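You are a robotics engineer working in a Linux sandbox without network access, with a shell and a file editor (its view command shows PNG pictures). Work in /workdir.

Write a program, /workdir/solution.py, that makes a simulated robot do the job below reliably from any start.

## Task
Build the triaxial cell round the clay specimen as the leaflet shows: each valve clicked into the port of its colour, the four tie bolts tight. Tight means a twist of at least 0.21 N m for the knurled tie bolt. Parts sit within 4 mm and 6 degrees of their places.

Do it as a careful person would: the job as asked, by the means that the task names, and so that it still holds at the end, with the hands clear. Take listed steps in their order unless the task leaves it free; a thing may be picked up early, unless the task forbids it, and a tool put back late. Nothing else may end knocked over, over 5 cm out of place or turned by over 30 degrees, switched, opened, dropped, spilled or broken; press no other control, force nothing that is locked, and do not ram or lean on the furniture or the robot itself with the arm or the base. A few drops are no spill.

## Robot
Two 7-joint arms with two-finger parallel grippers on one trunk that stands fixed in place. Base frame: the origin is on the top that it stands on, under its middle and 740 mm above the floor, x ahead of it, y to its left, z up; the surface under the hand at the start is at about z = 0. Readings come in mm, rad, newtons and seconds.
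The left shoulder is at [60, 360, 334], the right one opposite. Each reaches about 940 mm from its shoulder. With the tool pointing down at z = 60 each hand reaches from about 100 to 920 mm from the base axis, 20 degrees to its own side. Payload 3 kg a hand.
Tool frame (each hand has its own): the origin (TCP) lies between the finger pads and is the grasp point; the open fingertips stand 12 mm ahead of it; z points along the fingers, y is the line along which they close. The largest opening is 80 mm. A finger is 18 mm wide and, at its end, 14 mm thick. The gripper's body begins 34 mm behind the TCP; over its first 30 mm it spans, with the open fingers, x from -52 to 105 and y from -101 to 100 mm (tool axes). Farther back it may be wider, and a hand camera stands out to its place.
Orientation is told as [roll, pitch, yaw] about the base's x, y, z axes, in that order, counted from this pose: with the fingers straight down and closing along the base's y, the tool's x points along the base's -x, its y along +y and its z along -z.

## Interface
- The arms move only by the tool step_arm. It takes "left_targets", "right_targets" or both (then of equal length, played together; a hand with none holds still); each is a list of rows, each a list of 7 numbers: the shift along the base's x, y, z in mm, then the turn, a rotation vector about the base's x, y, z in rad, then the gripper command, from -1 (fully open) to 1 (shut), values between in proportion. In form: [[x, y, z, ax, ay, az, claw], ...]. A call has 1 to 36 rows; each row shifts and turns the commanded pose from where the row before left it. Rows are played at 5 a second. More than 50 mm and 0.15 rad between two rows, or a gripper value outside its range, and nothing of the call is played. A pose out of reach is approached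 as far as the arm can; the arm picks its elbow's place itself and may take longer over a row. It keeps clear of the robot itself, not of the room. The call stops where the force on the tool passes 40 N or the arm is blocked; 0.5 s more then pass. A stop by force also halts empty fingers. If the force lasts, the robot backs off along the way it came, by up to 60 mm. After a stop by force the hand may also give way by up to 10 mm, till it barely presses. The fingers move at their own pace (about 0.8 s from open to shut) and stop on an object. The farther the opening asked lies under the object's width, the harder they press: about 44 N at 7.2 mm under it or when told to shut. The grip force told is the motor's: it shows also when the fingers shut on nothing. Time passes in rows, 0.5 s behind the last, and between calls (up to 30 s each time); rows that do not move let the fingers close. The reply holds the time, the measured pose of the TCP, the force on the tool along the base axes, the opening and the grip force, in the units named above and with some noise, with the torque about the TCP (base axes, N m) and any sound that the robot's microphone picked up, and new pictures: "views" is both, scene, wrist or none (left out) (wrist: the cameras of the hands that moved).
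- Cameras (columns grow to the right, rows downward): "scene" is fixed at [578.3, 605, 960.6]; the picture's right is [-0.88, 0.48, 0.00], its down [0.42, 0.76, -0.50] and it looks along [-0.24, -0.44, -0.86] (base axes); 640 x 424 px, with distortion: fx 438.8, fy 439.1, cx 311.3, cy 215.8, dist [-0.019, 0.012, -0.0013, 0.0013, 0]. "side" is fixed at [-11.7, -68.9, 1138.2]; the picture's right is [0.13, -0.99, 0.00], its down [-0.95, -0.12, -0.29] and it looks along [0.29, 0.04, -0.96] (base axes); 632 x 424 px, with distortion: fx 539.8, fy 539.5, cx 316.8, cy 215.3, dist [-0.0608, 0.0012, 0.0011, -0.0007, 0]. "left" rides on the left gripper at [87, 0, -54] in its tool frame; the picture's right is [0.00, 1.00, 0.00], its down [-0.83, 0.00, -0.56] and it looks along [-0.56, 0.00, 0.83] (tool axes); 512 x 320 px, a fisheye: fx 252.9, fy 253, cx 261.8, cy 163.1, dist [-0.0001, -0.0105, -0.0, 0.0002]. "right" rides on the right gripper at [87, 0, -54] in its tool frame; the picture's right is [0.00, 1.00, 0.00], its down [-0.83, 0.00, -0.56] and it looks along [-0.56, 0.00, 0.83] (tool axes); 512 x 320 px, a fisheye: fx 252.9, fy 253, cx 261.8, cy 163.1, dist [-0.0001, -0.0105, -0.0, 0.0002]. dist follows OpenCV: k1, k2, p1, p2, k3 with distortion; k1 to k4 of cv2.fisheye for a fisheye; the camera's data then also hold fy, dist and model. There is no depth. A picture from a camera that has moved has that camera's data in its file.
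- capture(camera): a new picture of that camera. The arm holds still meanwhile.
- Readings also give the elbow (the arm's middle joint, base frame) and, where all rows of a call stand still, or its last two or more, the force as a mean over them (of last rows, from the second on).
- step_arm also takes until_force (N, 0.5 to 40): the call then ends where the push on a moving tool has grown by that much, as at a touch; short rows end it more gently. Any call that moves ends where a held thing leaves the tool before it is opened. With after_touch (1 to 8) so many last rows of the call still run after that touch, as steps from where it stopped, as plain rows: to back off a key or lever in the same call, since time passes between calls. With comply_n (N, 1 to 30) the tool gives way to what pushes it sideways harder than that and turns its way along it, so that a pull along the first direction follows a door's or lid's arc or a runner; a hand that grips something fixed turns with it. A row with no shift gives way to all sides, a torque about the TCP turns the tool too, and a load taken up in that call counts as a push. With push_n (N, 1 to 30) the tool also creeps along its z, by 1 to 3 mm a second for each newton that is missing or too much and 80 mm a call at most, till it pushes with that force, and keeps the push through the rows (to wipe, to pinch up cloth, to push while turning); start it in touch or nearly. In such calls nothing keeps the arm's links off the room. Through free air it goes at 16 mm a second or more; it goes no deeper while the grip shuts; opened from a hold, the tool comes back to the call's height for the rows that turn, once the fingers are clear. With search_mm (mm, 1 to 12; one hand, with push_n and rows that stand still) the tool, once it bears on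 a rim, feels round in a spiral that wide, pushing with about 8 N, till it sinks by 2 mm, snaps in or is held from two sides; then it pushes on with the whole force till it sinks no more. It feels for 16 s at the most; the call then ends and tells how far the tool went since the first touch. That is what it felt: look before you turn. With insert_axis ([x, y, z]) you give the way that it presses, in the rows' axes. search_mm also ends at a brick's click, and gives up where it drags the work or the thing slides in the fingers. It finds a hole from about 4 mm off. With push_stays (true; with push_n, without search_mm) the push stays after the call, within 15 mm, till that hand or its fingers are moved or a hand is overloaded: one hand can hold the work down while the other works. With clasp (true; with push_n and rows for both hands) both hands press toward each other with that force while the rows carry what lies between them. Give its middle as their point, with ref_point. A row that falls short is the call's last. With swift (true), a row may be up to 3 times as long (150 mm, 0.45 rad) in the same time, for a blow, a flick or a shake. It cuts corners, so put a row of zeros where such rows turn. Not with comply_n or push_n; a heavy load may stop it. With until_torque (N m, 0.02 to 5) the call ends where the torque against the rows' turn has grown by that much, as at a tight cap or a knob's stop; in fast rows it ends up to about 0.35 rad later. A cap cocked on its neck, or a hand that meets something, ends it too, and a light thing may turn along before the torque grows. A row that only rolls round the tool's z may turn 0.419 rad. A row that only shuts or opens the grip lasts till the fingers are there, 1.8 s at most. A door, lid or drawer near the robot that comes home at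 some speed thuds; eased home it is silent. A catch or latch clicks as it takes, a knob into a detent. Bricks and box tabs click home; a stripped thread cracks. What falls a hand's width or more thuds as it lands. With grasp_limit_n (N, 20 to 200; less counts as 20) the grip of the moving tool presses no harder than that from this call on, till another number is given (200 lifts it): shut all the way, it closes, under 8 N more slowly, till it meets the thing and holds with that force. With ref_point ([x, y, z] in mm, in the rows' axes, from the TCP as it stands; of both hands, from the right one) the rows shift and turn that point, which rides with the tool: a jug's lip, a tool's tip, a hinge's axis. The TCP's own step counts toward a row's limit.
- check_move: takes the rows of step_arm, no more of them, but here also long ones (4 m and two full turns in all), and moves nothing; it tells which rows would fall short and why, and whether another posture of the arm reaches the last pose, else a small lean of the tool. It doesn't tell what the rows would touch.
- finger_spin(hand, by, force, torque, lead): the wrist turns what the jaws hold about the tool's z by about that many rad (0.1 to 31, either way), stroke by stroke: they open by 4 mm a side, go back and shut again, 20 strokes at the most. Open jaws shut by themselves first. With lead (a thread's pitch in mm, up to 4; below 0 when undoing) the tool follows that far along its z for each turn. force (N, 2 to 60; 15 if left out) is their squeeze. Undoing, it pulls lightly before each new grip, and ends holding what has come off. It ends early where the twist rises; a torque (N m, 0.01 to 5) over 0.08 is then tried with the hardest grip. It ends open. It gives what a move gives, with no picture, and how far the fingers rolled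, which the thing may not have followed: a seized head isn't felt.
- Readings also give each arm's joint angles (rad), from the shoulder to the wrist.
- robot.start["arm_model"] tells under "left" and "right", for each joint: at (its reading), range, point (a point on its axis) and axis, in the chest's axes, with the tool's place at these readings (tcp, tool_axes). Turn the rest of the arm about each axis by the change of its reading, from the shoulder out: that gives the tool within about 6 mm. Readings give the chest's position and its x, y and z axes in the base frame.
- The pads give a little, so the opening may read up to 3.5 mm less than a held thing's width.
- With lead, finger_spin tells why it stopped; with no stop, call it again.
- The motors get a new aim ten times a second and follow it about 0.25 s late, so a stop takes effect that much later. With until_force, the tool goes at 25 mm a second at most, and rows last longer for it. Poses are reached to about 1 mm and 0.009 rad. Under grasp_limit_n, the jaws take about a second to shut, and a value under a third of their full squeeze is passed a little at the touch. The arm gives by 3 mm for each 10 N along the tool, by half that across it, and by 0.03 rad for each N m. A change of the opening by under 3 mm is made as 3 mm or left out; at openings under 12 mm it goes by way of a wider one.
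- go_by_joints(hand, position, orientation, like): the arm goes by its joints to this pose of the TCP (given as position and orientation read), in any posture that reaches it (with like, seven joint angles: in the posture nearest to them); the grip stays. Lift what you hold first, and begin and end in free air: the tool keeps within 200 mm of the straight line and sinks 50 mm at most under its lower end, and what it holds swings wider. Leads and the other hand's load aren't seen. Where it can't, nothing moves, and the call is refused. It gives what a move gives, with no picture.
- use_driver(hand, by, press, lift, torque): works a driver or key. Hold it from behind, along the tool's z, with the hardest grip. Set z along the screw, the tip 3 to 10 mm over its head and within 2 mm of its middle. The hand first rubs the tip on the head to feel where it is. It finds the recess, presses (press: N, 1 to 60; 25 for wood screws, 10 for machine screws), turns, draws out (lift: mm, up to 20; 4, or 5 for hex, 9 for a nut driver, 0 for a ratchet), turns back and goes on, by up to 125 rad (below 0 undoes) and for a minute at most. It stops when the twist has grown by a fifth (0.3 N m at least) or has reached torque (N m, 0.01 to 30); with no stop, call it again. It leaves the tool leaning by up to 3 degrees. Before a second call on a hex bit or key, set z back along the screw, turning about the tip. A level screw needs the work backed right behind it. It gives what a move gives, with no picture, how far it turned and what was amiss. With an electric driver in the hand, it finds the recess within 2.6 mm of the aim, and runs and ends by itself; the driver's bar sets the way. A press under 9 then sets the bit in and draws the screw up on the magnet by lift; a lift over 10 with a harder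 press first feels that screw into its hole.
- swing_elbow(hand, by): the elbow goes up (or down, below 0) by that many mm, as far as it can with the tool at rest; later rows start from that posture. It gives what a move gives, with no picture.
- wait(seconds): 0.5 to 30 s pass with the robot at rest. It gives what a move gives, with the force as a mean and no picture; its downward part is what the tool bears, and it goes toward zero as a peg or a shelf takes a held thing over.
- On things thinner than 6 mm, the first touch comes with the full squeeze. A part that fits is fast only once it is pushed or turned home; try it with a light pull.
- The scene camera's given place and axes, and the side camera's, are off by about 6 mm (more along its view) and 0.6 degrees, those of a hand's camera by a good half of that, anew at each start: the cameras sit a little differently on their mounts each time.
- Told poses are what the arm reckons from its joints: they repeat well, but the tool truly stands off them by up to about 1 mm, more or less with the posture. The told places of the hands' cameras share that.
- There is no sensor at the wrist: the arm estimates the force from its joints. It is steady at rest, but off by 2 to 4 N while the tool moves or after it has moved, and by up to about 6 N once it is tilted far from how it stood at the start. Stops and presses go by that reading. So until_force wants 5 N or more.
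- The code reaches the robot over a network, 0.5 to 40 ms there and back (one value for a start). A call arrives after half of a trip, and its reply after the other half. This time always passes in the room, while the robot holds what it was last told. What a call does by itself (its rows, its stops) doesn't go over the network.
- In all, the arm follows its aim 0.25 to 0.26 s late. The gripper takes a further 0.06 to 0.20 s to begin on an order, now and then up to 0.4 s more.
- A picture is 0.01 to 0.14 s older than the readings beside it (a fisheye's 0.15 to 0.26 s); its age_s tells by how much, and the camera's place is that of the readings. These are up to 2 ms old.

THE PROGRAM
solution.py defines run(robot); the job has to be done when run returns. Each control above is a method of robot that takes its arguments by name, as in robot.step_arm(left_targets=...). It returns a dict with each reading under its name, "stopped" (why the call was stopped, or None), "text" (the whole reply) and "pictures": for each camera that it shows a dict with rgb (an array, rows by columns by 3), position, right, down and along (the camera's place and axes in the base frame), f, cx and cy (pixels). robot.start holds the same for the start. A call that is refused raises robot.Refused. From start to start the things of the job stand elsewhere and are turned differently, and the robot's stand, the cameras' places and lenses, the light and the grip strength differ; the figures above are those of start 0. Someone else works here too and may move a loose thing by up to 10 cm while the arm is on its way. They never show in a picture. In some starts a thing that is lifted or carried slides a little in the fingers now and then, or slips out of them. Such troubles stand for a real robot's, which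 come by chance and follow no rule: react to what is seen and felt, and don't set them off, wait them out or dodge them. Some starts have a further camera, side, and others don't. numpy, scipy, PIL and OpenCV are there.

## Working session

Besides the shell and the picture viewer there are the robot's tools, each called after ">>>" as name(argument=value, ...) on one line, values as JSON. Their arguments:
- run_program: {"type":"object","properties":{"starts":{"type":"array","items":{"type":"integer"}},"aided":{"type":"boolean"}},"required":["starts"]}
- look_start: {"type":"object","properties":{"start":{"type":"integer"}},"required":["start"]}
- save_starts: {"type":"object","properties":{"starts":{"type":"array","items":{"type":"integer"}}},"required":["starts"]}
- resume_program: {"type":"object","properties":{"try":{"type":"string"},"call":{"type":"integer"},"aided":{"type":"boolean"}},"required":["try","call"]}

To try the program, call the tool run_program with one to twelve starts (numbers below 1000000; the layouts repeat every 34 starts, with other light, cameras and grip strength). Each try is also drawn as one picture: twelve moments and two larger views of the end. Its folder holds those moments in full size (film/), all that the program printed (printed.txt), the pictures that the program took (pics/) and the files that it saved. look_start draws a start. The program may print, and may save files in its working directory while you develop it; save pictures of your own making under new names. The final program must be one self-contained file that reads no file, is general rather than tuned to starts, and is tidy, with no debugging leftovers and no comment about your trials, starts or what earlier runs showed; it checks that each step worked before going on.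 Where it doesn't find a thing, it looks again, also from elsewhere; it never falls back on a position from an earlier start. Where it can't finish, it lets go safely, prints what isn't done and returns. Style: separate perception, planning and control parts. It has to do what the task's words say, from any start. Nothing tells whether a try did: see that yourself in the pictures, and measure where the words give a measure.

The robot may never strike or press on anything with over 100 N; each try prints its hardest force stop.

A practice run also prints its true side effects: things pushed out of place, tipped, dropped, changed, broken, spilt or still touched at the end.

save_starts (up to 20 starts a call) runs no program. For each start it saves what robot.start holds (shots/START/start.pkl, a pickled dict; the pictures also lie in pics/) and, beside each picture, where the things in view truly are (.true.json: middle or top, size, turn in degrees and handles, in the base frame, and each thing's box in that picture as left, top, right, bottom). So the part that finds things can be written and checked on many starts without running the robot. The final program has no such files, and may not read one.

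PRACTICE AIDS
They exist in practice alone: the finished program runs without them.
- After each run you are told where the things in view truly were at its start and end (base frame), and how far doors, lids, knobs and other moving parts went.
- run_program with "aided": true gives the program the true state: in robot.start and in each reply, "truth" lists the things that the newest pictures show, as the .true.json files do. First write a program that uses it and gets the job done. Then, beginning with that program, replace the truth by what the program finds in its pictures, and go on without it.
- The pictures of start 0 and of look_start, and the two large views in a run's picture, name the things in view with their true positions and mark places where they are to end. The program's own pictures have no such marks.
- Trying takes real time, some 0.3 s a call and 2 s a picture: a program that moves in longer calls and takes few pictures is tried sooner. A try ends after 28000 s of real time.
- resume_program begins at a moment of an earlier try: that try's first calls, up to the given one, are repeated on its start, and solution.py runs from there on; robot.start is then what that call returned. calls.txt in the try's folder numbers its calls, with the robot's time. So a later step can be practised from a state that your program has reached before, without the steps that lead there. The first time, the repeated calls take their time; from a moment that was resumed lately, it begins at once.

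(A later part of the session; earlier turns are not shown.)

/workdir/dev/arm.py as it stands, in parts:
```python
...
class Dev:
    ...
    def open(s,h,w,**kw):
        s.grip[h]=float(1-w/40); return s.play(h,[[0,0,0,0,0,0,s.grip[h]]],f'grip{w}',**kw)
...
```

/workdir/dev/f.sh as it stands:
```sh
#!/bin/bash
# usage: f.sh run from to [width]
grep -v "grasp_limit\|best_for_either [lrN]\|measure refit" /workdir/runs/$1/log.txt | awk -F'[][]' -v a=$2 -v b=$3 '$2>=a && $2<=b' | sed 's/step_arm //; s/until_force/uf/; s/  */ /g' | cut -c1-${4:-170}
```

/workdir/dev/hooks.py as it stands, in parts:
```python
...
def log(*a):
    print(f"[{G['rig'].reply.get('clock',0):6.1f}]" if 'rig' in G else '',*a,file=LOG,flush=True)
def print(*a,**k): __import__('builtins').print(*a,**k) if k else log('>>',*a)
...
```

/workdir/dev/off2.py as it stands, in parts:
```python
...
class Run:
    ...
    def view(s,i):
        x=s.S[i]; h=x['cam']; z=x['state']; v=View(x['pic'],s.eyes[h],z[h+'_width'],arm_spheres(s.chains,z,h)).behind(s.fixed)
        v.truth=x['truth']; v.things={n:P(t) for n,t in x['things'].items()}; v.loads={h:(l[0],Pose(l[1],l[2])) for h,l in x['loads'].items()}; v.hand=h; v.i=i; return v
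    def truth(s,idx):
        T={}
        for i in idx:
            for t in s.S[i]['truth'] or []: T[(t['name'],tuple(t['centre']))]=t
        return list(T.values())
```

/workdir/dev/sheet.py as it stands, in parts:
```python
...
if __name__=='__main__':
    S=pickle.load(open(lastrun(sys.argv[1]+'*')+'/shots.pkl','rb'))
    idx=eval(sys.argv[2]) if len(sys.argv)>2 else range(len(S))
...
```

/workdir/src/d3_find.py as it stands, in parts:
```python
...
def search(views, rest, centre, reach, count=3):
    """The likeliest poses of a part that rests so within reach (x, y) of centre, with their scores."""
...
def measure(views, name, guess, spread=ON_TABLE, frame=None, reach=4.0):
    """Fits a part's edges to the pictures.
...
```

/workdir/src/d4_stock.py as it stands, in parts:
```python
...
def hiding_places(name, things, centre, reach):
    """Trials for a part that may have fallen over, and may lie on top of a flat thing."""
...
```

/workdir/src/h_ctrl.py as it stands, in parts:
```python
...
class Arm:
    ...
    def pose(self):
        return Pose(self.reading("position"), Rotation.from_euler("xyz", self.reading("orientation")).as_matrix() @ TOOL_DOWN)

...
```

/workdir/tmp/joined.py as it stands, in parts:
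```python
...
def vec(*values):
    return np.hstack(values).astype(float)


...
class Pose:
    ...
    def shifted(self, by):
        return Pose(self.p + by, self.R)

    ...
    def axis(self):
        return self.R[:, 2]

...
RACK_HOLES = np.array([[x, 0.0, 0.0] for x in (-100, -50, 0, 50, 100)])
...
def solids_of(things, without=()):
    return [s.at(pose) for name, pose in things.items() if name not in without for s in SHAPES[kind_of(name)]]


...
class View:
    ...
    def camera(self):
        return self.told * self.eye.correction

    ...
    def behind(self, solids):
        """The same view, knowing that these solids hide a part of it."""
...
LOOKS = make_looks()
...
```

View /workdir/tmp/sheet.jpg

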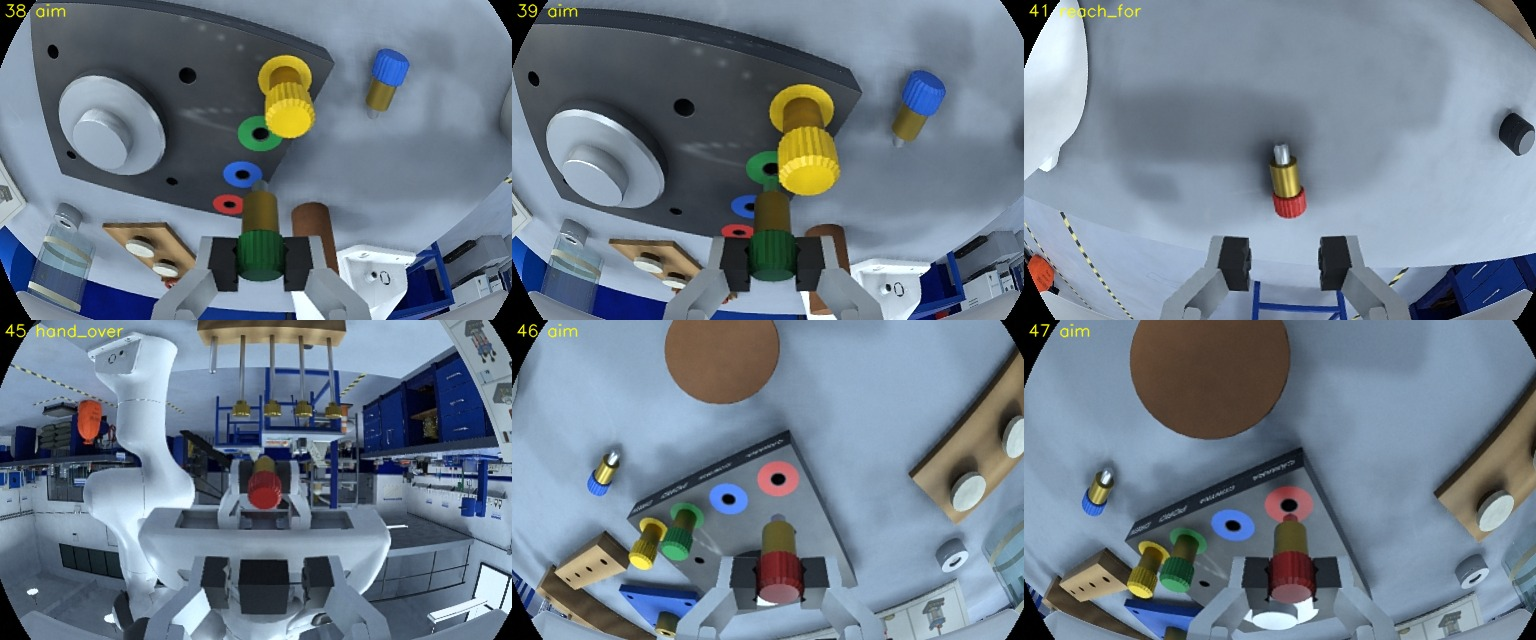

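```bash
cd /workdir/dev; sed -i "s/lastrun(sys.argv\[1\]+'\*')/lastrun(sys.argv[1])/" sheet.py; python3 sheet.py 057_start1 "[38,41,45,46]" 2 1
```

```text
(no output)
```

View /workdir/tmp/sheet.jpg

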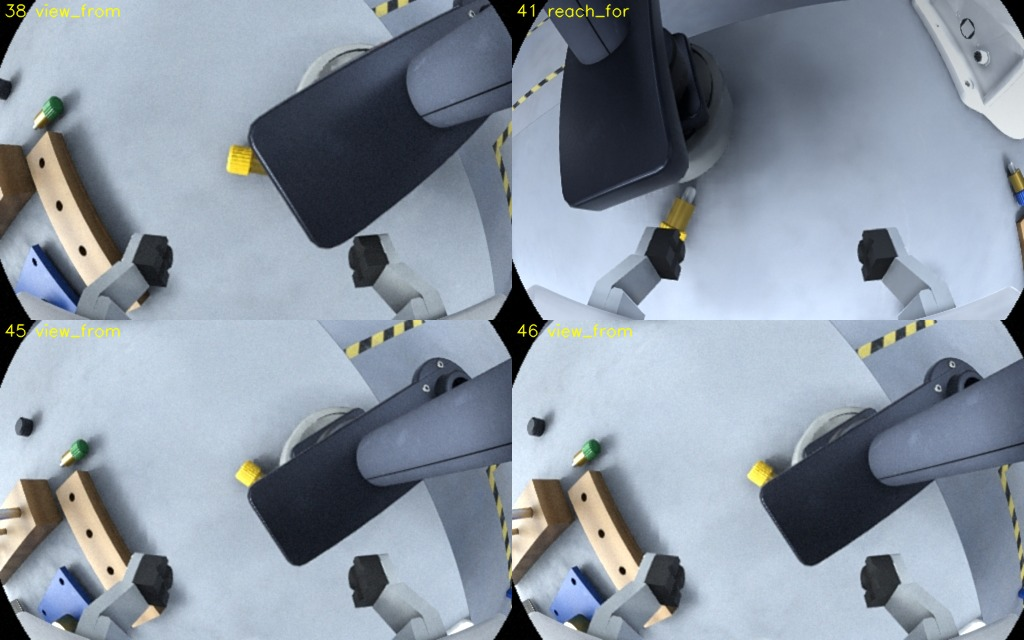

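```bash
cd /workdir && cat > dev/t_slips.py <<'E'
import re,glob,sys,numpy as np
np.set_printoptions(precision=0,suppress=True)
for d in sorted(sum([glob.glob('/workdir/runs/'+p) for p in sys.argv[1:]],[])):
    pick=None;name=None;out=[]
    for l in open(d+'/log.txt'):
        t=re.match(r'\[ *([\d.]+)\]',l)
        if not t: continue
        m=re.search(r'== (?:fit_valve|stack|insert_bolt|fit_piston|fit_anvil) (.*)',l)
        if m: name=m[1]
        m=re.search(r"grasp_limit_n.* p=(\[.*?\])",l)
        if m: pick=(float(t[1]),np.array(eval(m[1])))
        m=re.search(r'(step_arm|go_by_joints) .* p=(\[.*?\]).*left the tool',l)
        if m and pick: v=np.array(eval(m[2]))-pick[1]; out.append(f"{name}@{float(t[1]):.0f}+{float(t[1])-pick[0]:.1f}s {m[1][0]} d{np.hypot(*v[:2]):.0f} z{v[2]:.0f}")
    if out: print(d[14:],' | '.join(out))
E
python3 dev/t_slips.py '02[6-9]*' '03[0168]*' '046*' '057*'; dev/f.sh 057_start2 880 1015 150 | grep -v "around base"; dev/f.sh 038_start24 1745 1800 160
```

```text
026_start1 valve red@219+1.4s s d0 z60
026_start2 valve blue@376+1.2s s d1 z54
026_start8 valve blue@214+1.4s s d0 z59
[ 884.2] around chamber #89 q0.75 n606 moved [-0.4 -0.9 0. ] err [-0.4 -0.1 0. ] tilt 0.0/0
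[ 884.2] reach_for chamber grasps left cost 0.8 own 0.0 park -0.5 able ['left', 'right']
[ 887.4] {'uf': 9} L p=[469.6, 264.8, 134.6] F=[1.0, -0.8, 2.1] Tz=0.14 w=22.9 g=0.0 
[ 891.3] {} L p=[468.4, 264.8, 200.2] F=[0.3, -0.7, 0.3] Tz=0.03 w=0.0 g=29.7 @ 5 (left hand): the held thing left the tool; the commanded pose is now
[ 891.3] >> Trouble: the left hand was stopped: stopped in row 5 (left hand): the held thing left the tool; the commanded pose is now the measured one
[ 891.3] == recover
[ 895.0] == seek chamber
[ 910.5] find chamber None None
[ 956.7] find chamber None None
[1012.2] find chamber None None
[1012.2] >> Trouble: the chamber is not to be found.
[1012.2] == recover
[1745.2] == seek piston
[1767.3] around piston #107 q0.75 n14 moved [-10.2 -4.9 0. ] err [-124.3 -74.1 -58. ] tilt 90.0/0
[1767.3] find piston [ 55.54 -259.57 6. ] err [-124.3 -74.1 -58. ] tilt 90.0/0
[1774.1] >> Trouble: the right hand has no room.
[1774.1] == recover
[1776.2] == seek piston
[1786.6] around piston #110 q1.00 n12 moved [-8.1 -7.5 0. ] err [-121.8 -76.2 -58. ] tilt 90.0/0
[1786.6] find piston [ 57.22 -262.3 6. ] err [-121.8 -76.2 -58. ] tilt 90.0/0
[1793.1] >> Trouble: the right hand has no room.
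[1793.1] == recover
[1795.1] == seek pistonTraceback (most recent call last):
  File "/workdir/dev/t_slips.py", line 5, in <module>
    for l in open(d+'/log.txt'):
             ~~~~^^^^^^^^^^^^^^
FileNotFoundError: [Errno 2] No such file or directory: '/workdir/runs/027_start5/log.txt'
```

```bash
cd /workdir && python3 dev/t_slips.py '03[0168]*' '046*' '057*' 2>&1 | cut -c1-330; grep -h -m2 "grasp_limit" runs/057_start2/log.txt | cut -c1-150
```

```text
Traceback (most recent call last):
  File "/workdir/dev/t_slips.py", line 5, in <module>
    for l in open(d+'/log.txt'):
             ~~~~^^^^^^^^^^^^^^
FileNotFoundError: [Errno 2] No such file or directory: '/workdir/runs/030_start0/log.txt'
[ 221.4]     step_arm {'grasp_limit_n': 200} R p=[501.9, -260.0, 14.2] F=[-1.8, 0.3, 0.5] Tz=-0.05 w=14.6 g=38.0 
[ 240.1]     step_arm {'grasp_limit_n': 200} L p=[330.7, -0.7, 300.7] F=[-2.0, 1.1, 1.4] Tz=0.36 w=18.3 g=38.1 
```

```bash
cd /workdir && python3 dev/t_slips.py '03[168]*' '046*' '057*' 2>&1 | cut -c1-330
```

```text
031_start18 bolt 1@888+1.1s s d1 z55 | bolt 3@1010+3.7s g d127 z213
031_start20 valve yellow@558+1.8s s d0 z60 | bolt 2@941+1.2s s d1 z63 | bolt 3@1029+1.1s s d1 z51
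031_start9 valve red@503+1.4s s d1 z60 | bolt 3@1185+1.2s s d0 z58
036_start23 valve blue@357+1.1s s d1 z51 | specimen@641+3.2s g d112 z115 | bolt 1@894+1.2s s d0 z63
036_start29 valve green@354+5.2s g d56 z120 | anvil@1800+1.5s s d0 z74
038_start0 specimen@782+1.2s s d1 z63 | specimen@881+1.2s s d0 z63
038_start12 valve red@212+1.6s s d0 z61 | bolt 2@1129+1.3s s d0 z62
038_start24 piston@1742+1.4s s d2 z70
038_start25 valve blue@288+1.2s s d0 z58 | valve red@496+1.4s s d0 z60 | plate@871+1.4s s d1 z74
046_start24 bolt 3@1006+1.2s s d0 z67
057_start1 valve yellow@312+3.5s g d38 z61 | valve blue@468+2.9s g d0 z60
057_start11 specimen@731+1.3s s d1 z54
057_start2 valve yellow@510+1.2s s d0 z60 | valve yellow@582+4.3s g d57 z61 | chamber@891+1.3s s d0 z66
057_start3 bolt 3@902+1.3s s d1 z71
057_start5 piston@1884+1.2s s d1 z59
```

```bash
cd /workdir && ./build.sh >/dev/null && cat > dev/t_pist.py <<'E'
from off2 import *
for pat,idx in(('057_start5',[114,115,116]),('038_start24',[107,108,109])):
    r=Run(pat); V=[r.view(i) for i in idx]; T=V[0].things
    V=[v.behind(solids_of(T,['piston'])) for v in V]
    tr=[t for t in r.truth(idx) if 'loading' in t['name']][0]; print(pat,tr['centre'],tr['tilt'],[v.camera.p.round() for v in V])
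    for h in T['bolt rack'](RACK_HOLES):
        g=LOOKS['piston'].rests[0].pose.shifted(h)
        f=measure(V,'piston',g); s=search(V,LOOKS['piston'].rests[0],h,10,1)[0]
        print(h.round(),f'q{f.quality:.2f} n{f.seen}',(f.pose.p-g.p).round(1),f'score {s[0]:.2f}',(s[1].p-g.p).round(1))
    for rest,c,e in hiding_places('piston',T,vec(tr['centre'][:2],0),190):
        for s,p in search(V,rest,c,e,2):
            f=measure(V,'piston',p); print('  ',p.p.round(),p.axis.round(1),f'score {s:.2f} q{f.quality:.2f} n{f.seen}')
E
cd dev && python3 t_pist.py; sed -n '/^def best_ways/,/^class Router/p' ../src/f_plan.py; sed -n '/^class Room/,/^def best_ways/p' ../src/f_plan.py
```

```text
057_start5 [238.0, -354.0, 64.0] 0 [array([ 189., -355.,  435.]), array([ 263., -397.,  315.]), array([ 262., -312.,  365.])]
[ 237. -355.    0.] q0.74 n160 [0.4 0.  0. ] score 0.57 [0.7 0.7 0. ]
[ 287. -351.    0.] q0.17 n160 [-2.5  0.2  0. ] score 0.29 [ -5.7 -10.    0. ]
[ 336. -346.    0.] q0.15 n158 [-4.5 -0.1  0. ] score 0.19 [-1.2  3.2  0. ]
[ 386. -342.    0.] q0.13 n105 [-1.9 -1.5  0. ] score 0.76 [6.1 1.5 0. ]
[ 436. -338.    0.] q0.00 n0 [0. 0. 0.] score 0.00 [-7.6 -5.1  0. ]
   [ 391. -341.    6.] [0. 0. 1.] score 0.75 q0.16 n101
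   [ 260. -266.    6.] [0. 0. 1.] score 0.60 q0.25 n192
   [ 225. -156.    6.] [ 0.1 -1.   0. ] score 0.74 q0.46 n78
   [ 231. -270.    6.] [0. 1. 0.] score 0.73 q0.41 n62
   [ 226. -159.   28.] [ 0.1 -1.   0. ] score 0.69 q0.57 n150
   [ 287. -204.   28.] [-0.2  1.   0. ] score 0.68 q0.66 n104
   [ 334. -310.   56.] [1. 0. 0.] score 0.62 q0.53 n185
   [ 371. -308.   56.] [1. 0. 0.] score 0.62 q0.44 n112
038_start24 [215.0, -231.0, 64.0] 0 [array([ 165., -231.,  371.]), array([ 237., -274.,  321.]), array([ 241., -190.,  371.])]
[ 215. -232.    0.] q0.65 n166 [-0.2  0.3  0. ] score 0.64 [-1.3  0.9  0. ]
[ 265. -239.    0.] q0.15 n164 [ 2.7 -0.2  0. ] score 0.37 [-7.8 -7.8  0. ]
[ 314. -246.    0.] q0.11 n158 [ 1.8 -1.6  0. ] score 0.17 [1.1 7.8 0. ]
[ 364. -253.    0.] q0.07 n57 [3.7 0.4 0. ] score 0.23 [-10.   -5.4   0. ]
[ 414. -260.    0.] q0.00 n0 [0. 0. 0.] score 0.00 [-7.5 -5.1  0. ]
   [ 243. -111.    6.] [0. 0. 1.] score 0.65 q0.26 n119
   [ 243. -142.    6.] [0. 0. 1.] score 0.65 q0.24 n170
   [  70. -256.    6.] [ 0.6 -0.8  0. ] score 0.76 q0.46 n57
   [ 210. -143.    6.] [0.2 1.  0. ] score 0.74 q0.54 n59
   [190.  27.  28.] [1.  0.2 0. ] score 0.74 q0.39 n103
   [284.  34.  28.] [-1. -0.  0.] score 0.74 q0.48 n113
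   [ 317. -282.   56.] [ 1.  -0.1  0. ] score 0.63 q0.28 n130
   [ 297. -207.   56.] [ 1.  -0.2  0. ] score 0.63 q0.61 n139
def best_ways(room, hand, options, carried, now, steps=4, enough=3):
    """The cheapest options with postures for them, best first."""
    chain = room.chain
    if not options:
        return []
    p, R = map(np.array, zip(*(between(o.way, steps) for o in options)))
    own_cost = np.array([o.cost for o in options])
    bound = own_cost + crowding(ease(room.tool_gaps(p, R, carried), carried[:, 3]).min(-1))
    order = [k for k in np.argsort(bound, kind="stable") if np.isfinite(bound[k])]
    plans = []
    for first in range(0, len(order), 12):
        batch = np.array(order[first:first + 12])
        if len(plans) >= enough and plans[0].cost < bound[batch[0]] + 1.5:
            break
        which, inner = chain.postures(p[batch, 0], R[batch, 0])
        keep = chain.slack(inner) > 0.04
        which, inner = batch[which[keep]], inner[keep]
        if not len(inner):
            continue
        cost, entry = follow(room, inner, p[which], R[which], carried)
        middle = (chain.low + chain.high) / 2
        cost += own_cost[which] + 0.25 * np.abs(entry - now).max(-1) + 0.1 * norm(entry - now)
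        cost += 0.15 * ((inner - middle)[:, [0, 2, 4]] ** 2).sum(-1)
        for posture in room.shunned:
            cost += 8 * (np.minimum(norm(entry - posture), norm(inner - posture)) < 0.7)
            cost += 4 * same_pose(chain.pose(posture), p[which], R[which]).any(-1)
        for k in np.unique(which):
            best = min(np.flatnonzero(which == k), key=cost.__getitem__)
            if np.isfinite(cost[best]):
                plans.append(Plan(cost[best], hand, options[k], entry[best], inner[best]))
        plans.sort(key=lambda plan: plan.cost)
    return plans


class Router:
class Room:
    """Tells how near one arm comes to everything else.  Gaps are capped at FAR."""

    FAR = 60.0
    LINK_MARGIN = 18.0

    def __init__(self, chain, other, other_spheres, solids, shunned):
        self.chain, self.shunned = chain, shunned
        self.own = robot_solids(chain)
        self.solids = solids + MAST + robot_solids(other)
        self.other = np.vstack([other_spheres, beads(other.shoulder * [1, 1, 0.2], other.shoulder, 56, 1.2)])
        self.other[self.other[:, 3] > 40, 3] += self.LINK_MARGIN
        self.feet = [keep_out(chain), keep_out(other)]

    def gaps(self, centres, radii, solids):
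        """Each sphere's distance from the solids."""
        gaps = np.full(centres.shape[:-1], self.FAR)
        radii = np.broadcast_to(radii, gaps.shape)
        low, high = (np.moveaxis(centres, -1, 0) + sign * (radii + self.FAR) for sign in (-1, 1))
        lowest, highest = low.reshape(3, -1).min(1, initial=np.inf), high.reshape(3, -1).max(1, initial=-np.inf)
        for solid in solids:
            extent = np.abs(solid.pose.R) @ (solid.half + solid.rounding * vec(1, 1, 0))
            first, last = solid.pose.p - extent, solid.pose.p + extent
            if (lowest < last).all() and (highest > first).all():
                near = (low[2] < last[2]) & (low[0] < last[0]) & (high[0] > first[0]) & (low[1] < last[1]) & (high[1] > first[1])
                gaps[near] = np.minimum(gaps[near], solid.distance(centres[near]) - radii[near])
        return gaps

    def from_spheres(self, centres, radii, groups):
        """Each sphere's distance from groups of other spheres."""
        gaps = np.full(centres.shape[:-1], self.FAR)
        radii = np.broadcast_to(radii, gaps.shape)
        for group in groups:
            where, size = group[:, :3], group[:, 3]
            low, high = (where - size[:, None]).min(0) - self.FAR, (where + size[:, None]).max(0) + self.FAR
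            near = ((centres + radii[..., None] > low) & (centres - radii[..., None] < high)).all(-1)
            if near.any():
                gaps[near] = np.minimum(gaps[near], (cdist(centres[near], where) - size).min(1) - radii[near])
        return gaps

    def tool_gaps(self, p, R, carried):
        """Gaps (..., n) of the carried spheres at tool poses, whatever the posture."""
        centres = carried[:, :3] @ np.swapaxes(R, -1, -2) + p[..., None, :]
        return np.minimum(self.gaps(centres, carried[:, 3], self.solids + self.own),
                          2 * self.from_spheres(centres, carried[:, 3], self.feet))

    def arm_gaps(self, q, carried):
        """Gaps (..., n) of the links' spheres, then of the carried ones."""
        chain = self.chain
        centres = chain.spheres(q, carried)
        radii = vec(chain.links[:, 3], carried[:, 3])
        link = vec(chain.link_of, np.full(len(carried), 6))
        gaps = np.minimum(self.gaps(centres, radii, self.solids), self.from_spheres(centres, radii, [self.other]))
        gaps = np.minimum(gaps, 2 * self.from_spheres(centres, radii, self.feet))
        gaps[..., link == 0] = np.maximum(gaps[..., link == 0], self.FAR)
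        outer, far = link >= 3, (link >= 4) & (radii > 12)
        gaps[..., outer] = np.minimum(gaps[..., outer], self.gaps(centres[..., outer, :], radii[outer], self.own))
        for k in np.flatnonzero(link <= 2):
            apart = norm(centres[..., far, :] - centres[..., k, None, :]) - radii[far] - radii[k]
            gaps[..., far] = np.minimum(gaps[..., far], apart + 10)
        lifted = np.flatnonzero(radii > 8)
        gaps[..., lifted] = np.minimum(gaps[..., lifted], centres[..., lifted, 2] - radii[lifted])
        return gaps, centres[..., 2] - radii


def ease(gaps, radii):
    """One figure for a set of gaps, in which fingers need less room than links.

    15 is comfortable and 3 is the least that will do.
    """
    return (gaps * np.interp(radii, [5, 12, 25, 45], [3.5, 1.5, 1.3, 0.6])).min(-1)


def crowding(clearance):
    return np.where(clearance < 3, np.inf, np.maximum(18 - clearance, 0) ** 2 / 25)


def between(way, count):
    """Positions and rotations at count steps along each leg of a way of poses."""
    p, R = [way[0].p], [way[0].R]
    share = np.arange(1, count + 1)[:, None] / count
    for a, b in zip(way, way[1:]):
        twist = a.twist_to(b)
        p.extend(a.p + share * twist[:3])
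        R.extend(turn(share * twist[3:]) @ a.R)
    return np.array(p), np.array(R)


# A way is a list of tool poses joined by straight moves.  It is entered at its last pose.
Option = namedtuple("Option", "cost way note")
Plan = namedtuple("Plan", "cost hand option entry inner")


def follow(room, q, p, R, carried):
    """Costs of running through the poses (n, steps) from postures q, and the last postures."""
    chain = room.chain
    radii = vec(chain.links[:, 3], carried[:, 3])
    cost, worst = np.zeros(len(q)), np.full(len(q), np.inf)
    q = q.copy()
    for k in range(p.shape[1]):
        live = np.flatnonzero(np.isfinite(cost))
        moved = chain.track(q[live], p[live, k], R[live, k])
        slack = chain.slack(moved)
        sound = (slack > 0.04) & (np.abs(moved - q[live]).max(-1) < 0.6) & (moved[:, 3] > 0.62)
        sound &= norm(chain.forward(moved)[0] - p[live, k]) < 1.5
        q[live] = moved
        worst[live] = np.minimum(worst[live], ease(room.arm_gaps(moved, carried)[0], radii))
        strain = 25 * np.maximum(0.3 - slack, 0) ** 2 + 6 * np.maximum(1.0 - moved[:, 3], 0) ** 2
        cost[live] = np.where(sound & (worst[live] >= 3), np.maximum(cost[live], strain), np.inf)
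    return cost + crowding(worst), q


def same_pose(pose, p, R):
    return (norm(p - pose.p) < 12) & (np.abs(R - pose.R).max((-1, -2)) < 0.12)


def best_ways(room, hand, options, carried, now, steps=4, enough=3):
```

```bash
cd /workdir; wc -l src/*.py dev/*.py; cat build.sh; ls tmp | head -50
```

```text
    18 src/a_head.py
   145 src/b_geom.py
    57 src/c_parts.py
   171 src/d1_view.py
   167 src/d2_looks.py
   195 src/d3_find.py
    79 src/d4_stock.py
   169 src/e_kin.py
   283 src/f_plan.py
   357 src/g_moves.py
   208 src/h_ctrl.py
   430 src/j_job.py
   421 src/k_steps.py
    49 dev/arm.py
    13 dev/distr.py
     4 dev/edit.py
    25 dev/exp.py
    51 dev/exp2.py
    39 dev/fitrim.py
    40 dev/geo.py
   156 dev/hooks.py
    24 dev/kin0.py
    11 dev/layouts.py
    13 dev/leaf.py
     6 dev/lib.py
    38 dev/meas1.py
    11 dev/meas2.py
    18 dev/meas3.py
     9 dev/meas4.py
    14 dev/meas5.py
    14 dev/mont.py
    47 dev/off.py
    21 dev/off2.py
    34 dev/offplan.py
    37 dev/sheet.py
    12 dev/t.py
     6 dev/t_a.py
    15 dev/t_anv.py
    18 dev/t_arm.py
    33 dev/t_body.py
     9 dev/t_body2.py
    32 dev/t_bolt.py
    11 dev/t_cal.py
    17 dev/t_cap.py
    25 dev/t_capt.py
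     6 dev/t_close.py
    33 dev/t_col.py
    18 dev/t_dab.py
    11 dev/t_droop.py
     7 dev/t_dv.py
    25 dev/t_fit.py
     4 dev/t_fit2.py
     7 dev/t_h2.py
     8 dev/t_h3.py
    20 dev/t_held.py
    15 dev/t_held2.py
    14 dev/t_heldb.py
    27 dev/t_ho.py
    25 dev/t_kin.py
    16 dev/t_l2.py
    24 dev/t_lay.py
     2 dev/t_lay2.py
     8 dev/t_leaf.py
    15 dev/t_legs.py
     5 dev/t_lying.py
    10 dev/t_mount.py
    10 dev/t_near.py
    14 dev/t_near2.py
    14 dev/t_near3.py
    23 dev/t_near4.py
     6 dev/t_park.py
    10 dev/t_pinch.py
    15 dev/t_pis.py
     9 dev/t_pis2.py
    12 dev/t_pist.py
    14 dev/t_probe.py
     6 dev/t_pts.py
    13 dev/t_s4.py
    37 dev/t_s4b.py
    18 dev/t_s5.py
    11 dev/t_search.py
     5 dev/t_seek.py
    28 dev/t_set.py
    14 dev/t_slips.py
    15 dev/t_stack.py
    17 dev/t_stack2.py
    15 dev/t_stock.py
    26 dev/t_stub.py
     9 dev/t_stub2.py
    12 dev/t_v.py
    13 dev/t_wind.py
     9 dev/t_x.py
    22 dev/t_y.py
    19 dev/truth.py
  4268 total
#!/bin/bash
# usage: build.sh [extra files...]  (no arguments: the final file)
cd /workdir; cat src/*.py "$@" > solution.py; python3 -m py_compile solution.py && wc -l solution.py
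S13.pkl
a.png
big.pkl
boltmean.pkl
drop.py
e.py
e1.py
e2.py
f_plan_prm.py
glides.py
joined.py
layouts.pkl
leaf.png
m_scene_0.jpg
m_scene_1.jpg
m_scene_2.jpg
m_scene_3.jpg
m_side_0.jpg
m_side_1.jpg
m_side_2.jpg
m_side_3.jpg
mem.log
pis.pkl
probe.py
r.py
s1.jpg
sheet.jpg
slides.py
src_031
src_036
src_037
src_038
src_ctx5
stub.pkl
survey.py
x.py
y.py
```

```bash
cd /workdir; cat src/j_job.py
```

```text
# ============================================================================
# The job
# ============================================================================

WayOut = namedtuple("WayOut", "point direction")
Errand = namedtuple("Errand", [*Plan._fields, "parked"])


class Workshop:
    """The robot's moves, looks and grasps, of which the steps of the job are made."""

    def __init__(self, robot):
        self.rig = Rig(robot)
        self.things, self.arms = self.rig.things, list(self.rig.arms.values())
        self.able = self.arms
        self.fitted = []
        self.lost = {}

    # ---- getting about ----

    def plans(self, arm, options, without=(), opening=None, load=True, other_q=None):
        """The options that the arm can follow, best first."""
        room = self.rig.room(arm, without, other_q)
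        steps = 1 if all(o.way[0] is o.way[-1] for o in options) else 4
        return best_ways(room, arm.hand, options, arm.carried(opening, load), arm.q, steps)

    def best_plan(self, arms, options, without, opening=None):
        """The best plan that any of the arms can follow, with the other arm parked; or None.

        The jaws are as wide as each option's note says, unless an opening is given.
        """
        plans = []
        for arm, width in itertools.product(arms, sorted({opening or option.note.opening for option in options})):
            group = [option for option in options if opening or option.note.opening == width]
            other = self.rig.other(arm)
            parked = parking_posture(other.chain, other.q, group[0].way[0].p)
            plans += [(plan, parked) for plan in self.plans(arm, group, without, width, False, parked)[:1]]
        return min((Errand(*plan, parked) for plan, parked in plans), key=lambda plan: plan.cost, default=None)

    @contextmanager
    def shunning(self, arm, posture):
        """A posture in which the arm fails is shunned from then on."""
        try:
            yield
        except Trouble:
            if arm.holds or not arm.load:
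                arm.shunned.append(posture)
            raise

    def travel(self, arm, posture):
        with self.shunning(arm, posture):
            self.rig.travel(arm, posture)

    def go(self, arm, options, tries=3):
        """Takes the arm to the best of the options that it gets to."""
        plans = self.plans(arm, options)
        if not plans:
            raise Trouble(f"the {arm.hand} hand has no room")
        try:
            self.travel(arm, plans[0].entry)
        except Trouble:
            if tries == 1:
                raise
            self.go(arm, options, tries - 1)

    def enter(self, plan):
        """Clears the other arm away, and brings the plan's arm to its entry."""
        arm = self.rig.arms[plan.hand]
        self.park(self.rig.other(arm), plan.parked)
        if not arm.load:
            arm.set_opening(plan.option.note.opening)
        self.travel(arm, plan.entry)
        return arm

    def park(self, arm, posture=PARKING[0]):
        if arm.distance_from(posture) > 20:
            self.rig.travel(arm, posture)

    def approach(self, arm, tool, direction=EZ, short=0.0, guarded=0.0):
        """Lines up with a pose and goes straight in, to that much short of it; the guarded end goes by feel."""
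        start = tool.shifted(direction * dot(arm.pose.p - tool.p, direction))
        if norm(arm.pose.twist_to(start) * vec(1, 1, 1, 100, 100, 100)) > 2:
            arm.glide(start, 60)
        arm.way_out = WayOut(start.p, direction)
        if dot(arm.pose.p - tool.p, direction) > short + guarded + 3:
            arm.glide(tool.shifted((short + guarded) * direction), 70)
        if guarded:
            arm.settle(tool.shifted((short + guarded) * direction))
            arm.glide(tool.shifted(short * direction), 25, until_force=9)
        arm.settle(tool.shifted(short * direction))

    def lower(self, arm, tool, force=6.0, beyond=0.0, speed=8.0, along=0.0):
        """Lowers the load gently to a tool pose, or a little beyond; returns by how much it stayed short."""
        arm.feel(arm.way_to(tool, along) - beyond * EZ, force, speed)
        self.check_grip(arm)
        return arm.pose.p[2] - tool.p[2]

    def leave(self, arm):
        """Takes the hand back out the way it came in."""
        if arm.way_out:
            point, direction = arm.way_out
            arm.glide(arm.pose.shifted(direction * dot(point - arm.pose.p, direction)), 80)
            arm.way_out = None

    # ---- looking ----

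    def survey(self, yaw=0.0):
        """Pictures of the whole table, taken from above everything on it."""
        views = []
        self.things["unseen"] = Pose()
        try:
            for arm in self.arms:
                self.park(self.rig.other(arm))
                arm.set_opening(arm.OPEN)
                side, own = arm.chain.side, []
                for x, y in SURVEY_POINTS[::side]:
                    self.go(arm, viewing_options(arm.eye, vec(x, side * y, 0), 430, side * yaw, 0.3 + abs(yaw)))
                    own.append(self.rig.look(arm))
                arm.eye.white = np.median([view.table_colour() for view in own], axis=0)
                views += own
        finally:
            del self.things["unseen"]
        return views

    def calibrate(self, arm):
        """Turns the hand round above the base, at two heights, to learn how its camera sits."""
        self.park(self.rig.other(arm))
        base, views = self.things["base"], []
        for height, yaws in ((260, (-3, -1, 1, 3)), (130, (3.4, 1.2, -1.2, -3.4))):
            for yaw in yaws:
                for plan in self.plans(arm, hovering_options(base([0, -24, 0]), height, yaw * np.pi / 4))[:1]:
                    self.travel(arm, plan.entry)
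                    views.append(self.of(self.rig.look(arm), "base"))
        fit = calibrate(views, base)
        if fit is None or fit.quality < 0.7:
            raise Trouble(f"the {arm.hand} camera's pictures of the base do not agree")
        self.things["base"] = fit.pose
        return fit

    def get_bearings(self):
        """Finds all things on the table, and learns how the two cameras sit."""
        views = self.survey()
        stock = take_stock(views)
        if len(stock) <= len(STOCK):
            views += self.survey(np.pi / 2)
            stock = take_stock(views)
        if not {"base", "leaflet", "bolt rack"} <= set(stock):
            raise Trouble("the base, the leaflet or the bolt rack is not seen")
        self.things.update(stock)
        for arm in self.arms[::-1]:
            self.calibrate(arm)
        self.things.update(take_stock(views), base=self.things["base"])

    def of(self, view, name):
        """The view as far as nothing else hides that part in it."""
        loads = {arm.load: arm.pose * arm.held for arm in self.arms if arm.load}
        return view.behind(solids_of({**self.things, **loads}, [name]))

    @property
    def landmark(self):
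        """The part by which the cell is found: the base, until the plate hides it."""
        return "plate" if "plate" in self.fitted else "base"

    def note(self, name, pose):
        """Notes where a part is; the rest of the cell goes along with its landmark."""
        if name == self.landmark == "plate":
            pose = Pose.flat(pose.p, self.things[name].yaw + wrap(pose.yaw - self.things[name].yaw, np.pi / 2))
        if name == self.landmark:
            moved = pose * self.things[name].inverse()
            self.things.update({part: moved * self.things[part] for part in ["base"] + self.fitted if part in self.things})
        self.things[name] = pose
        self.lost.pop(name, None)

    def locate(self, view, name):
        """Finds a resting part in a close view, at its known place or not far from it."""
        view, known = self.of(view, name), self.things[name]
        fit = measure_around([view], name, known)
        pose = fit.pose
        if fit.quality < look_of(name).least - 0.05:
            pose = find([view], name, self.things, [(resting_as(name, known), known.p, 130)])
        if pose is None:
            self.lost[name] = known
            raise Trouble(f"the {name} is not where it was")
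        self.note(name, pose)
        return self.things[name]

    def view_from(self, point, distance, yaw):
        """A picture of a point, taken by the nearest free hand."""
        arm = min((arm for arm in self.arms if not arm.load), key=lambda arm: norm(arm.chain.shoulder - point))
        self.park(self.rig.other(arm))
        arm.set_opening(arm.OPEN)
        self.go(arm, viewing_options(arm.eye, point, distance, yaw, 1.0))
        return self.rig.look(arm)

    def lookouts(self, name):
        """Yields pictures in which to search for a part, with the trials for that: near by first, then all over."""
        last = self.lost.get(name)
        as_it_was = [(resting_as(name, last), last.p, 130)] if last else []

        def trials(centre, reach):
            return as_it_was + (hiding_places(name, self.things, centre, reach) if name != self.landmark else [])

        if last:
            yield [self.view_from(last.p - 50 * heading(yaw), 310, yaw) for yaw in (0, 2.1, -2.1)], trials(last.p, 190)
        for yaw in (0.0, np.pi / 2) if not any(arm.load for arm in self.arms) else ():
            yield self.survey(yaw), trials(TABLE_MIDDLE, TABLE_REACH)

    def examine(self, name, pose):
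        """Looks closely at a part that may have tumbled; returns how it truly lies, or None if it is not there."""
        if kind_of(name) not in (*LOW_GRIPS, *STUBBY):
            return pose
        middle, size = middle_of(name, pose), TURNED[kind_of(name)][-1][2]
        self.things[name] = pose
        try:
            views = [self.of(self.view_from(middle, 165 + size / 3, yaw), name) for yaw in (1.0, 3.1, -1.0)]
        finally:
            del self.things[name]
        pose = find(views, name, self.things, hiding_places(name, self.things, middle, 20 + size / 2))
        return right_way_up(views, name, pose) if pose and name in STUBBY and abs(pose.axis[2]) > 0.8 else pose

    def seek(self, name):
        """Searches for a part that has gone astray."""
        if name != self.landmark:
            self.things.pop(name, None)
        ruled_out = []
        for views, trials in self.lookouts(name):
            views = [self.of(view, name) for view in views]
            for _ in range(3):
                guess = find(views, name, self.things, trials, ruled_out)
                if guess is None:
                    break
                pose = self.examine(name, guess)
                if pose:
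                    return self.note(name, pose)
                ruled_out.append(guess.p)
        raise Trouble(f"the {name} is not to be found")

    # ---- grasping and letting go ----

    def check_grip(self, arm):
        if not arm.holds:
            raise Trouble(f"the {arm.load} has left the hand")

    def check_load(self, arm, view):
        """Makes sure that the hand still holds its load, and sees how it lies there now."""
        self.check_grip(arm)
        fit = measure_held(view, arm.load, arm.held)
        if fit.quality > 0.3:
            arm.held = fit.pose

    def grasp(self, arm, name, pose, grip):
        tool = arm.pose
        arm.set_opening(0, grip.force)
        width = arm.opening
        if abs(width - grip.width) > 3 if grip.width else width < 5:
            arm.set_opening(grip.opening)
            raise Trouble(f"the jaws shut to {width:.0f} mm on the {name}")
        arm.load, arm.grip, arm.held = name, grip._replace(width=width), closed_on(tool, pose, grip)

    def let_go(self, arm):
        """Opens the jaws; returns where that leaves the load."""
        pose = arm.pose * arm.held
        arm.set_opening(arm.grip.release)
        arm.load = None
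        return pose

    def reach_for(self, name, options_for, arms):
        """Brings a hand above a part by the best of options_for(name, pose), and takes a close look.

        Returns the arm, and the plan with its way corrected by that look.
        """
        for _ in range(4):
            planned = self.things[name]
            plan = self.best_plan(arms, options_for(name, planned), [name])
            if plan is None:
                raise Trouble(f"no hand has room at the {name}")
            arm, spot = self.enter(plan), plan.option.note.height * EZ
            pose = self.locate(self.rig.look(arm), name)
            twist = vec(pose(spot) - planned(spot), rotvec_of(turn_onto(planned.axis, pose.axis)))
            if norm(twist[:3]) < 4 and norm(twist[3:]) < 0.15:
                return arm, plan._replace(option=plan.option._replace(way=[tool.nudged(twist) for tool in plan.option.way]))
        raise Trouble(f"the {name} does not keep its place")

    def pick(self, name, options_for, arms):
        arm, plan = self.reach_for(name, options_for, arms)
        with self.shunning(arm, plan.inner):
            self.approach(arm, plan.option.way[0], guarded=26)
            self.grasp(arm, name, self.things[name], plan.option.note)
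        del self.things[name]
        self.leave(arm)
        self.check_grip(arm)

    def shoves(self, name, pose):
        return shoves(self.rig.room(self.arms[0], [name]), name, pose)

    def shove(self, name):
        """Pushes a part along the table with one finger."""
        arm, plan = self.reach_for(name, self.shoves, self.arms)
        _, end, start, _ = plan.option.way
        with self.shunning(arm, plan.inner):
            self.approach(arm, start, guarded=26)
            self.things[name] = self.lost[name] = self.things[name].shifted(0.8 * (end.p - start.p))
            arm.glide(end, 25, until_force=12)
        self.leave(arm)
        self.seek(name)

    def pickers(self, name, pose):
        """The arms that are to pick a part up, so that it ends in a hand that is able to fit it."""
        if pose.axis[2] > 0.8:
            return self.able
        return self.arms if kind_of(name) in STUBBY else [self.rig.other(arm) for arm in self.able]

    def cost_of(self, name, pose, options_for=grasps, arms=None):
        plan = self.best_plan(arms or self.pickers(name, pose), options_for(name, pose), [name])
        return plan.cost if plan else np.inf

    def get_at(self, name):
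        """Picks a part up as it is wanted; in a tight corner it makes do with any grasp, or else with a shove."""
        if name not in self.things:
            self.seek(name)
        pose = self.things[name]
        direct, pinched, shoved = self.cost_of(name, pose), np.inf, np.inf
        if direct > 7:
            pinched = self.cost_of(name, pose, pinches, self.arms) + 2
            shoved = self.cost_of(name, pose, self.shoves, self.arms) + 6
        if direct <= min(pinched, shoved):
            self.pick(name, grasps, self.pickers(name, pose))
        elif pinched <= shoved:
            self.pick(name, pinches, self.arms)
        else:
            self.shove(name)

    def laying_plan(self, arm):
        """A plan for putting the load down on an open stretch of table, where it is easy to grasp again."""
        name, room = arm.load, self.rig.room(arm, other_q=PARKING[0])
        best, least = None, np.inf
        for spot in open_spots(room, arm.pose.p):
            plan = self.best_plan([arm], laying_options(room, spot, name, arm.held), [], arm.grip.release)
            cost = plan.cost + min(self.cost_of(name, settled(name, plan.option.way[0] * arm.held)), 50) if plan else np.inf
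            if cost < least:
                best, least = plan, cost
            if least < 8:
                break
        if best is None:
            raise Trouble(f"there is no room to put the {name} down")
        return best

    def set_aside(self, arm):
        name, plan = arm.load, self.laying_plan(arm)
        self.enter(plan)
        self.approach(arm, plan.option.way[0], short=20)
        self.lower(arm, plan.option.way[0], speed=15)
        pose = self.let_go(arm)
        self.things[name] = settled(name, pose)
        self.leave(arm)
        if angle_between(pose.axis, self.things[name].axis) > 0.25:
            self.lost[name] = self.things[name]
            self.seek(name)

    def hand_over(self, giver):
        """Passes a part that is held low to the other hand, which takes its top."""
        taker, name = self.rig.other(giver), giver.load
        grip = GRIPS[kind_of(name)]
        self.check_load(giver, self.rig.look(giver))
        for _ in range(3):
            held = giver.held
            grip = grip._replace(height=max(grip.height, giver.grip.height + 24, held.inverse().p[2] + 24))
            for offer in self.plans(giver, offering_options(held, grip.height, giver.chain.side)):
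                tool = offer.option.way[0]
                takes = self.plans(taker, taking_options(tool, tool * held, grip), [name], grip.opening, other_q=offer.inner)
                if takes:
                    break
            else:
                self.set_aside(giver)
                raise Trouble(f"the hands have no room to pass the {name}")
            self.travel(giver, offer.inner)
            self.check_load(giver, self.rig.look(giver))
            if angle_between(held.axis, giver.held.axis) < 0.12:
                break
        taker.set_opening(grip.opening)
        self.travel(taker, takes[0].entry)
        view = self.rig.look(taker)
        self.check_grip(giver)
        pose = measure([view], name, giver.pose * giver.held, vec(1.5, 1.5, 1.5, 0.01, 0.01, 0.01), reach=6).pose
        take = min((o.way[0] for o in taking_options(giver.pose, pose, grip)), key=lambda t: norm(taker.pose.twist_to(t)[3:]))
        self.approach(taker, take, -take.axis, guarded=18)
        self.grasp(taker, name, pose, grip)
        self.let_go(giver)
        giver.way_out = WayOut(backed_off(giver.pose).p, -giver.pose.axis)
        self.leave(giver)
        self.leave(taker)

    def take(self, name):
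        """Gets a part, by its top, into a hand that is able to fit it; returns that arm."""
        for _ in range(12):
            arm = next((arm for arm in self.arms if arm.load == name), None)
            if arm is None:
                self.get_at(name)
            elif arm.grip.use == "fit" and arm in self.able and arm.held.axis[2] < -0.7:
                return arm
            elif arm.grip.use == "pass" and self.rig.other(arm) in self.able:
                self.hand_over(arm)
            else:
                self.set_aside(arm)
        raise Trouble(f"the {name} does not come into a hand as it should")

    def note_loss(self, name, pose):
        """Notes where a part has gone that left the hand at that pose.  A bolt that ran through the plate stands in it."""
        if name in BOLTS and "plate" in self.fitted:
            holes = self.things["plate"](BOLT_HOLES)
            hole = holes[norm(holes - pose.p).argmin()]
            if norm((hole - pose.p)[:2]) < 10 and pose.p[2] < hole[2]:
                self.things[name] = Pose(vec(hole[:2], DECK))
                return
        self.lost[name] = settled(name, pose)

    def recover(self):
        """Brings the hands back into free air after a trouble, and looks for what has gone astray."""
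        for arm in sorted(self.arms, key=lambda arm: arm.way_out is None):
            arm.rest()
            if arm.load and not arm.holds:
                self.note_loss(arm.load, arm.pose * arm.held)
                arm.load = None
            if not arm.load and arm.asked_opening == 0:
                arm.set_opening(arm.grip.release)
            self.leave(arm)
        for name in list(self.lost):
            self.seek(name)
```

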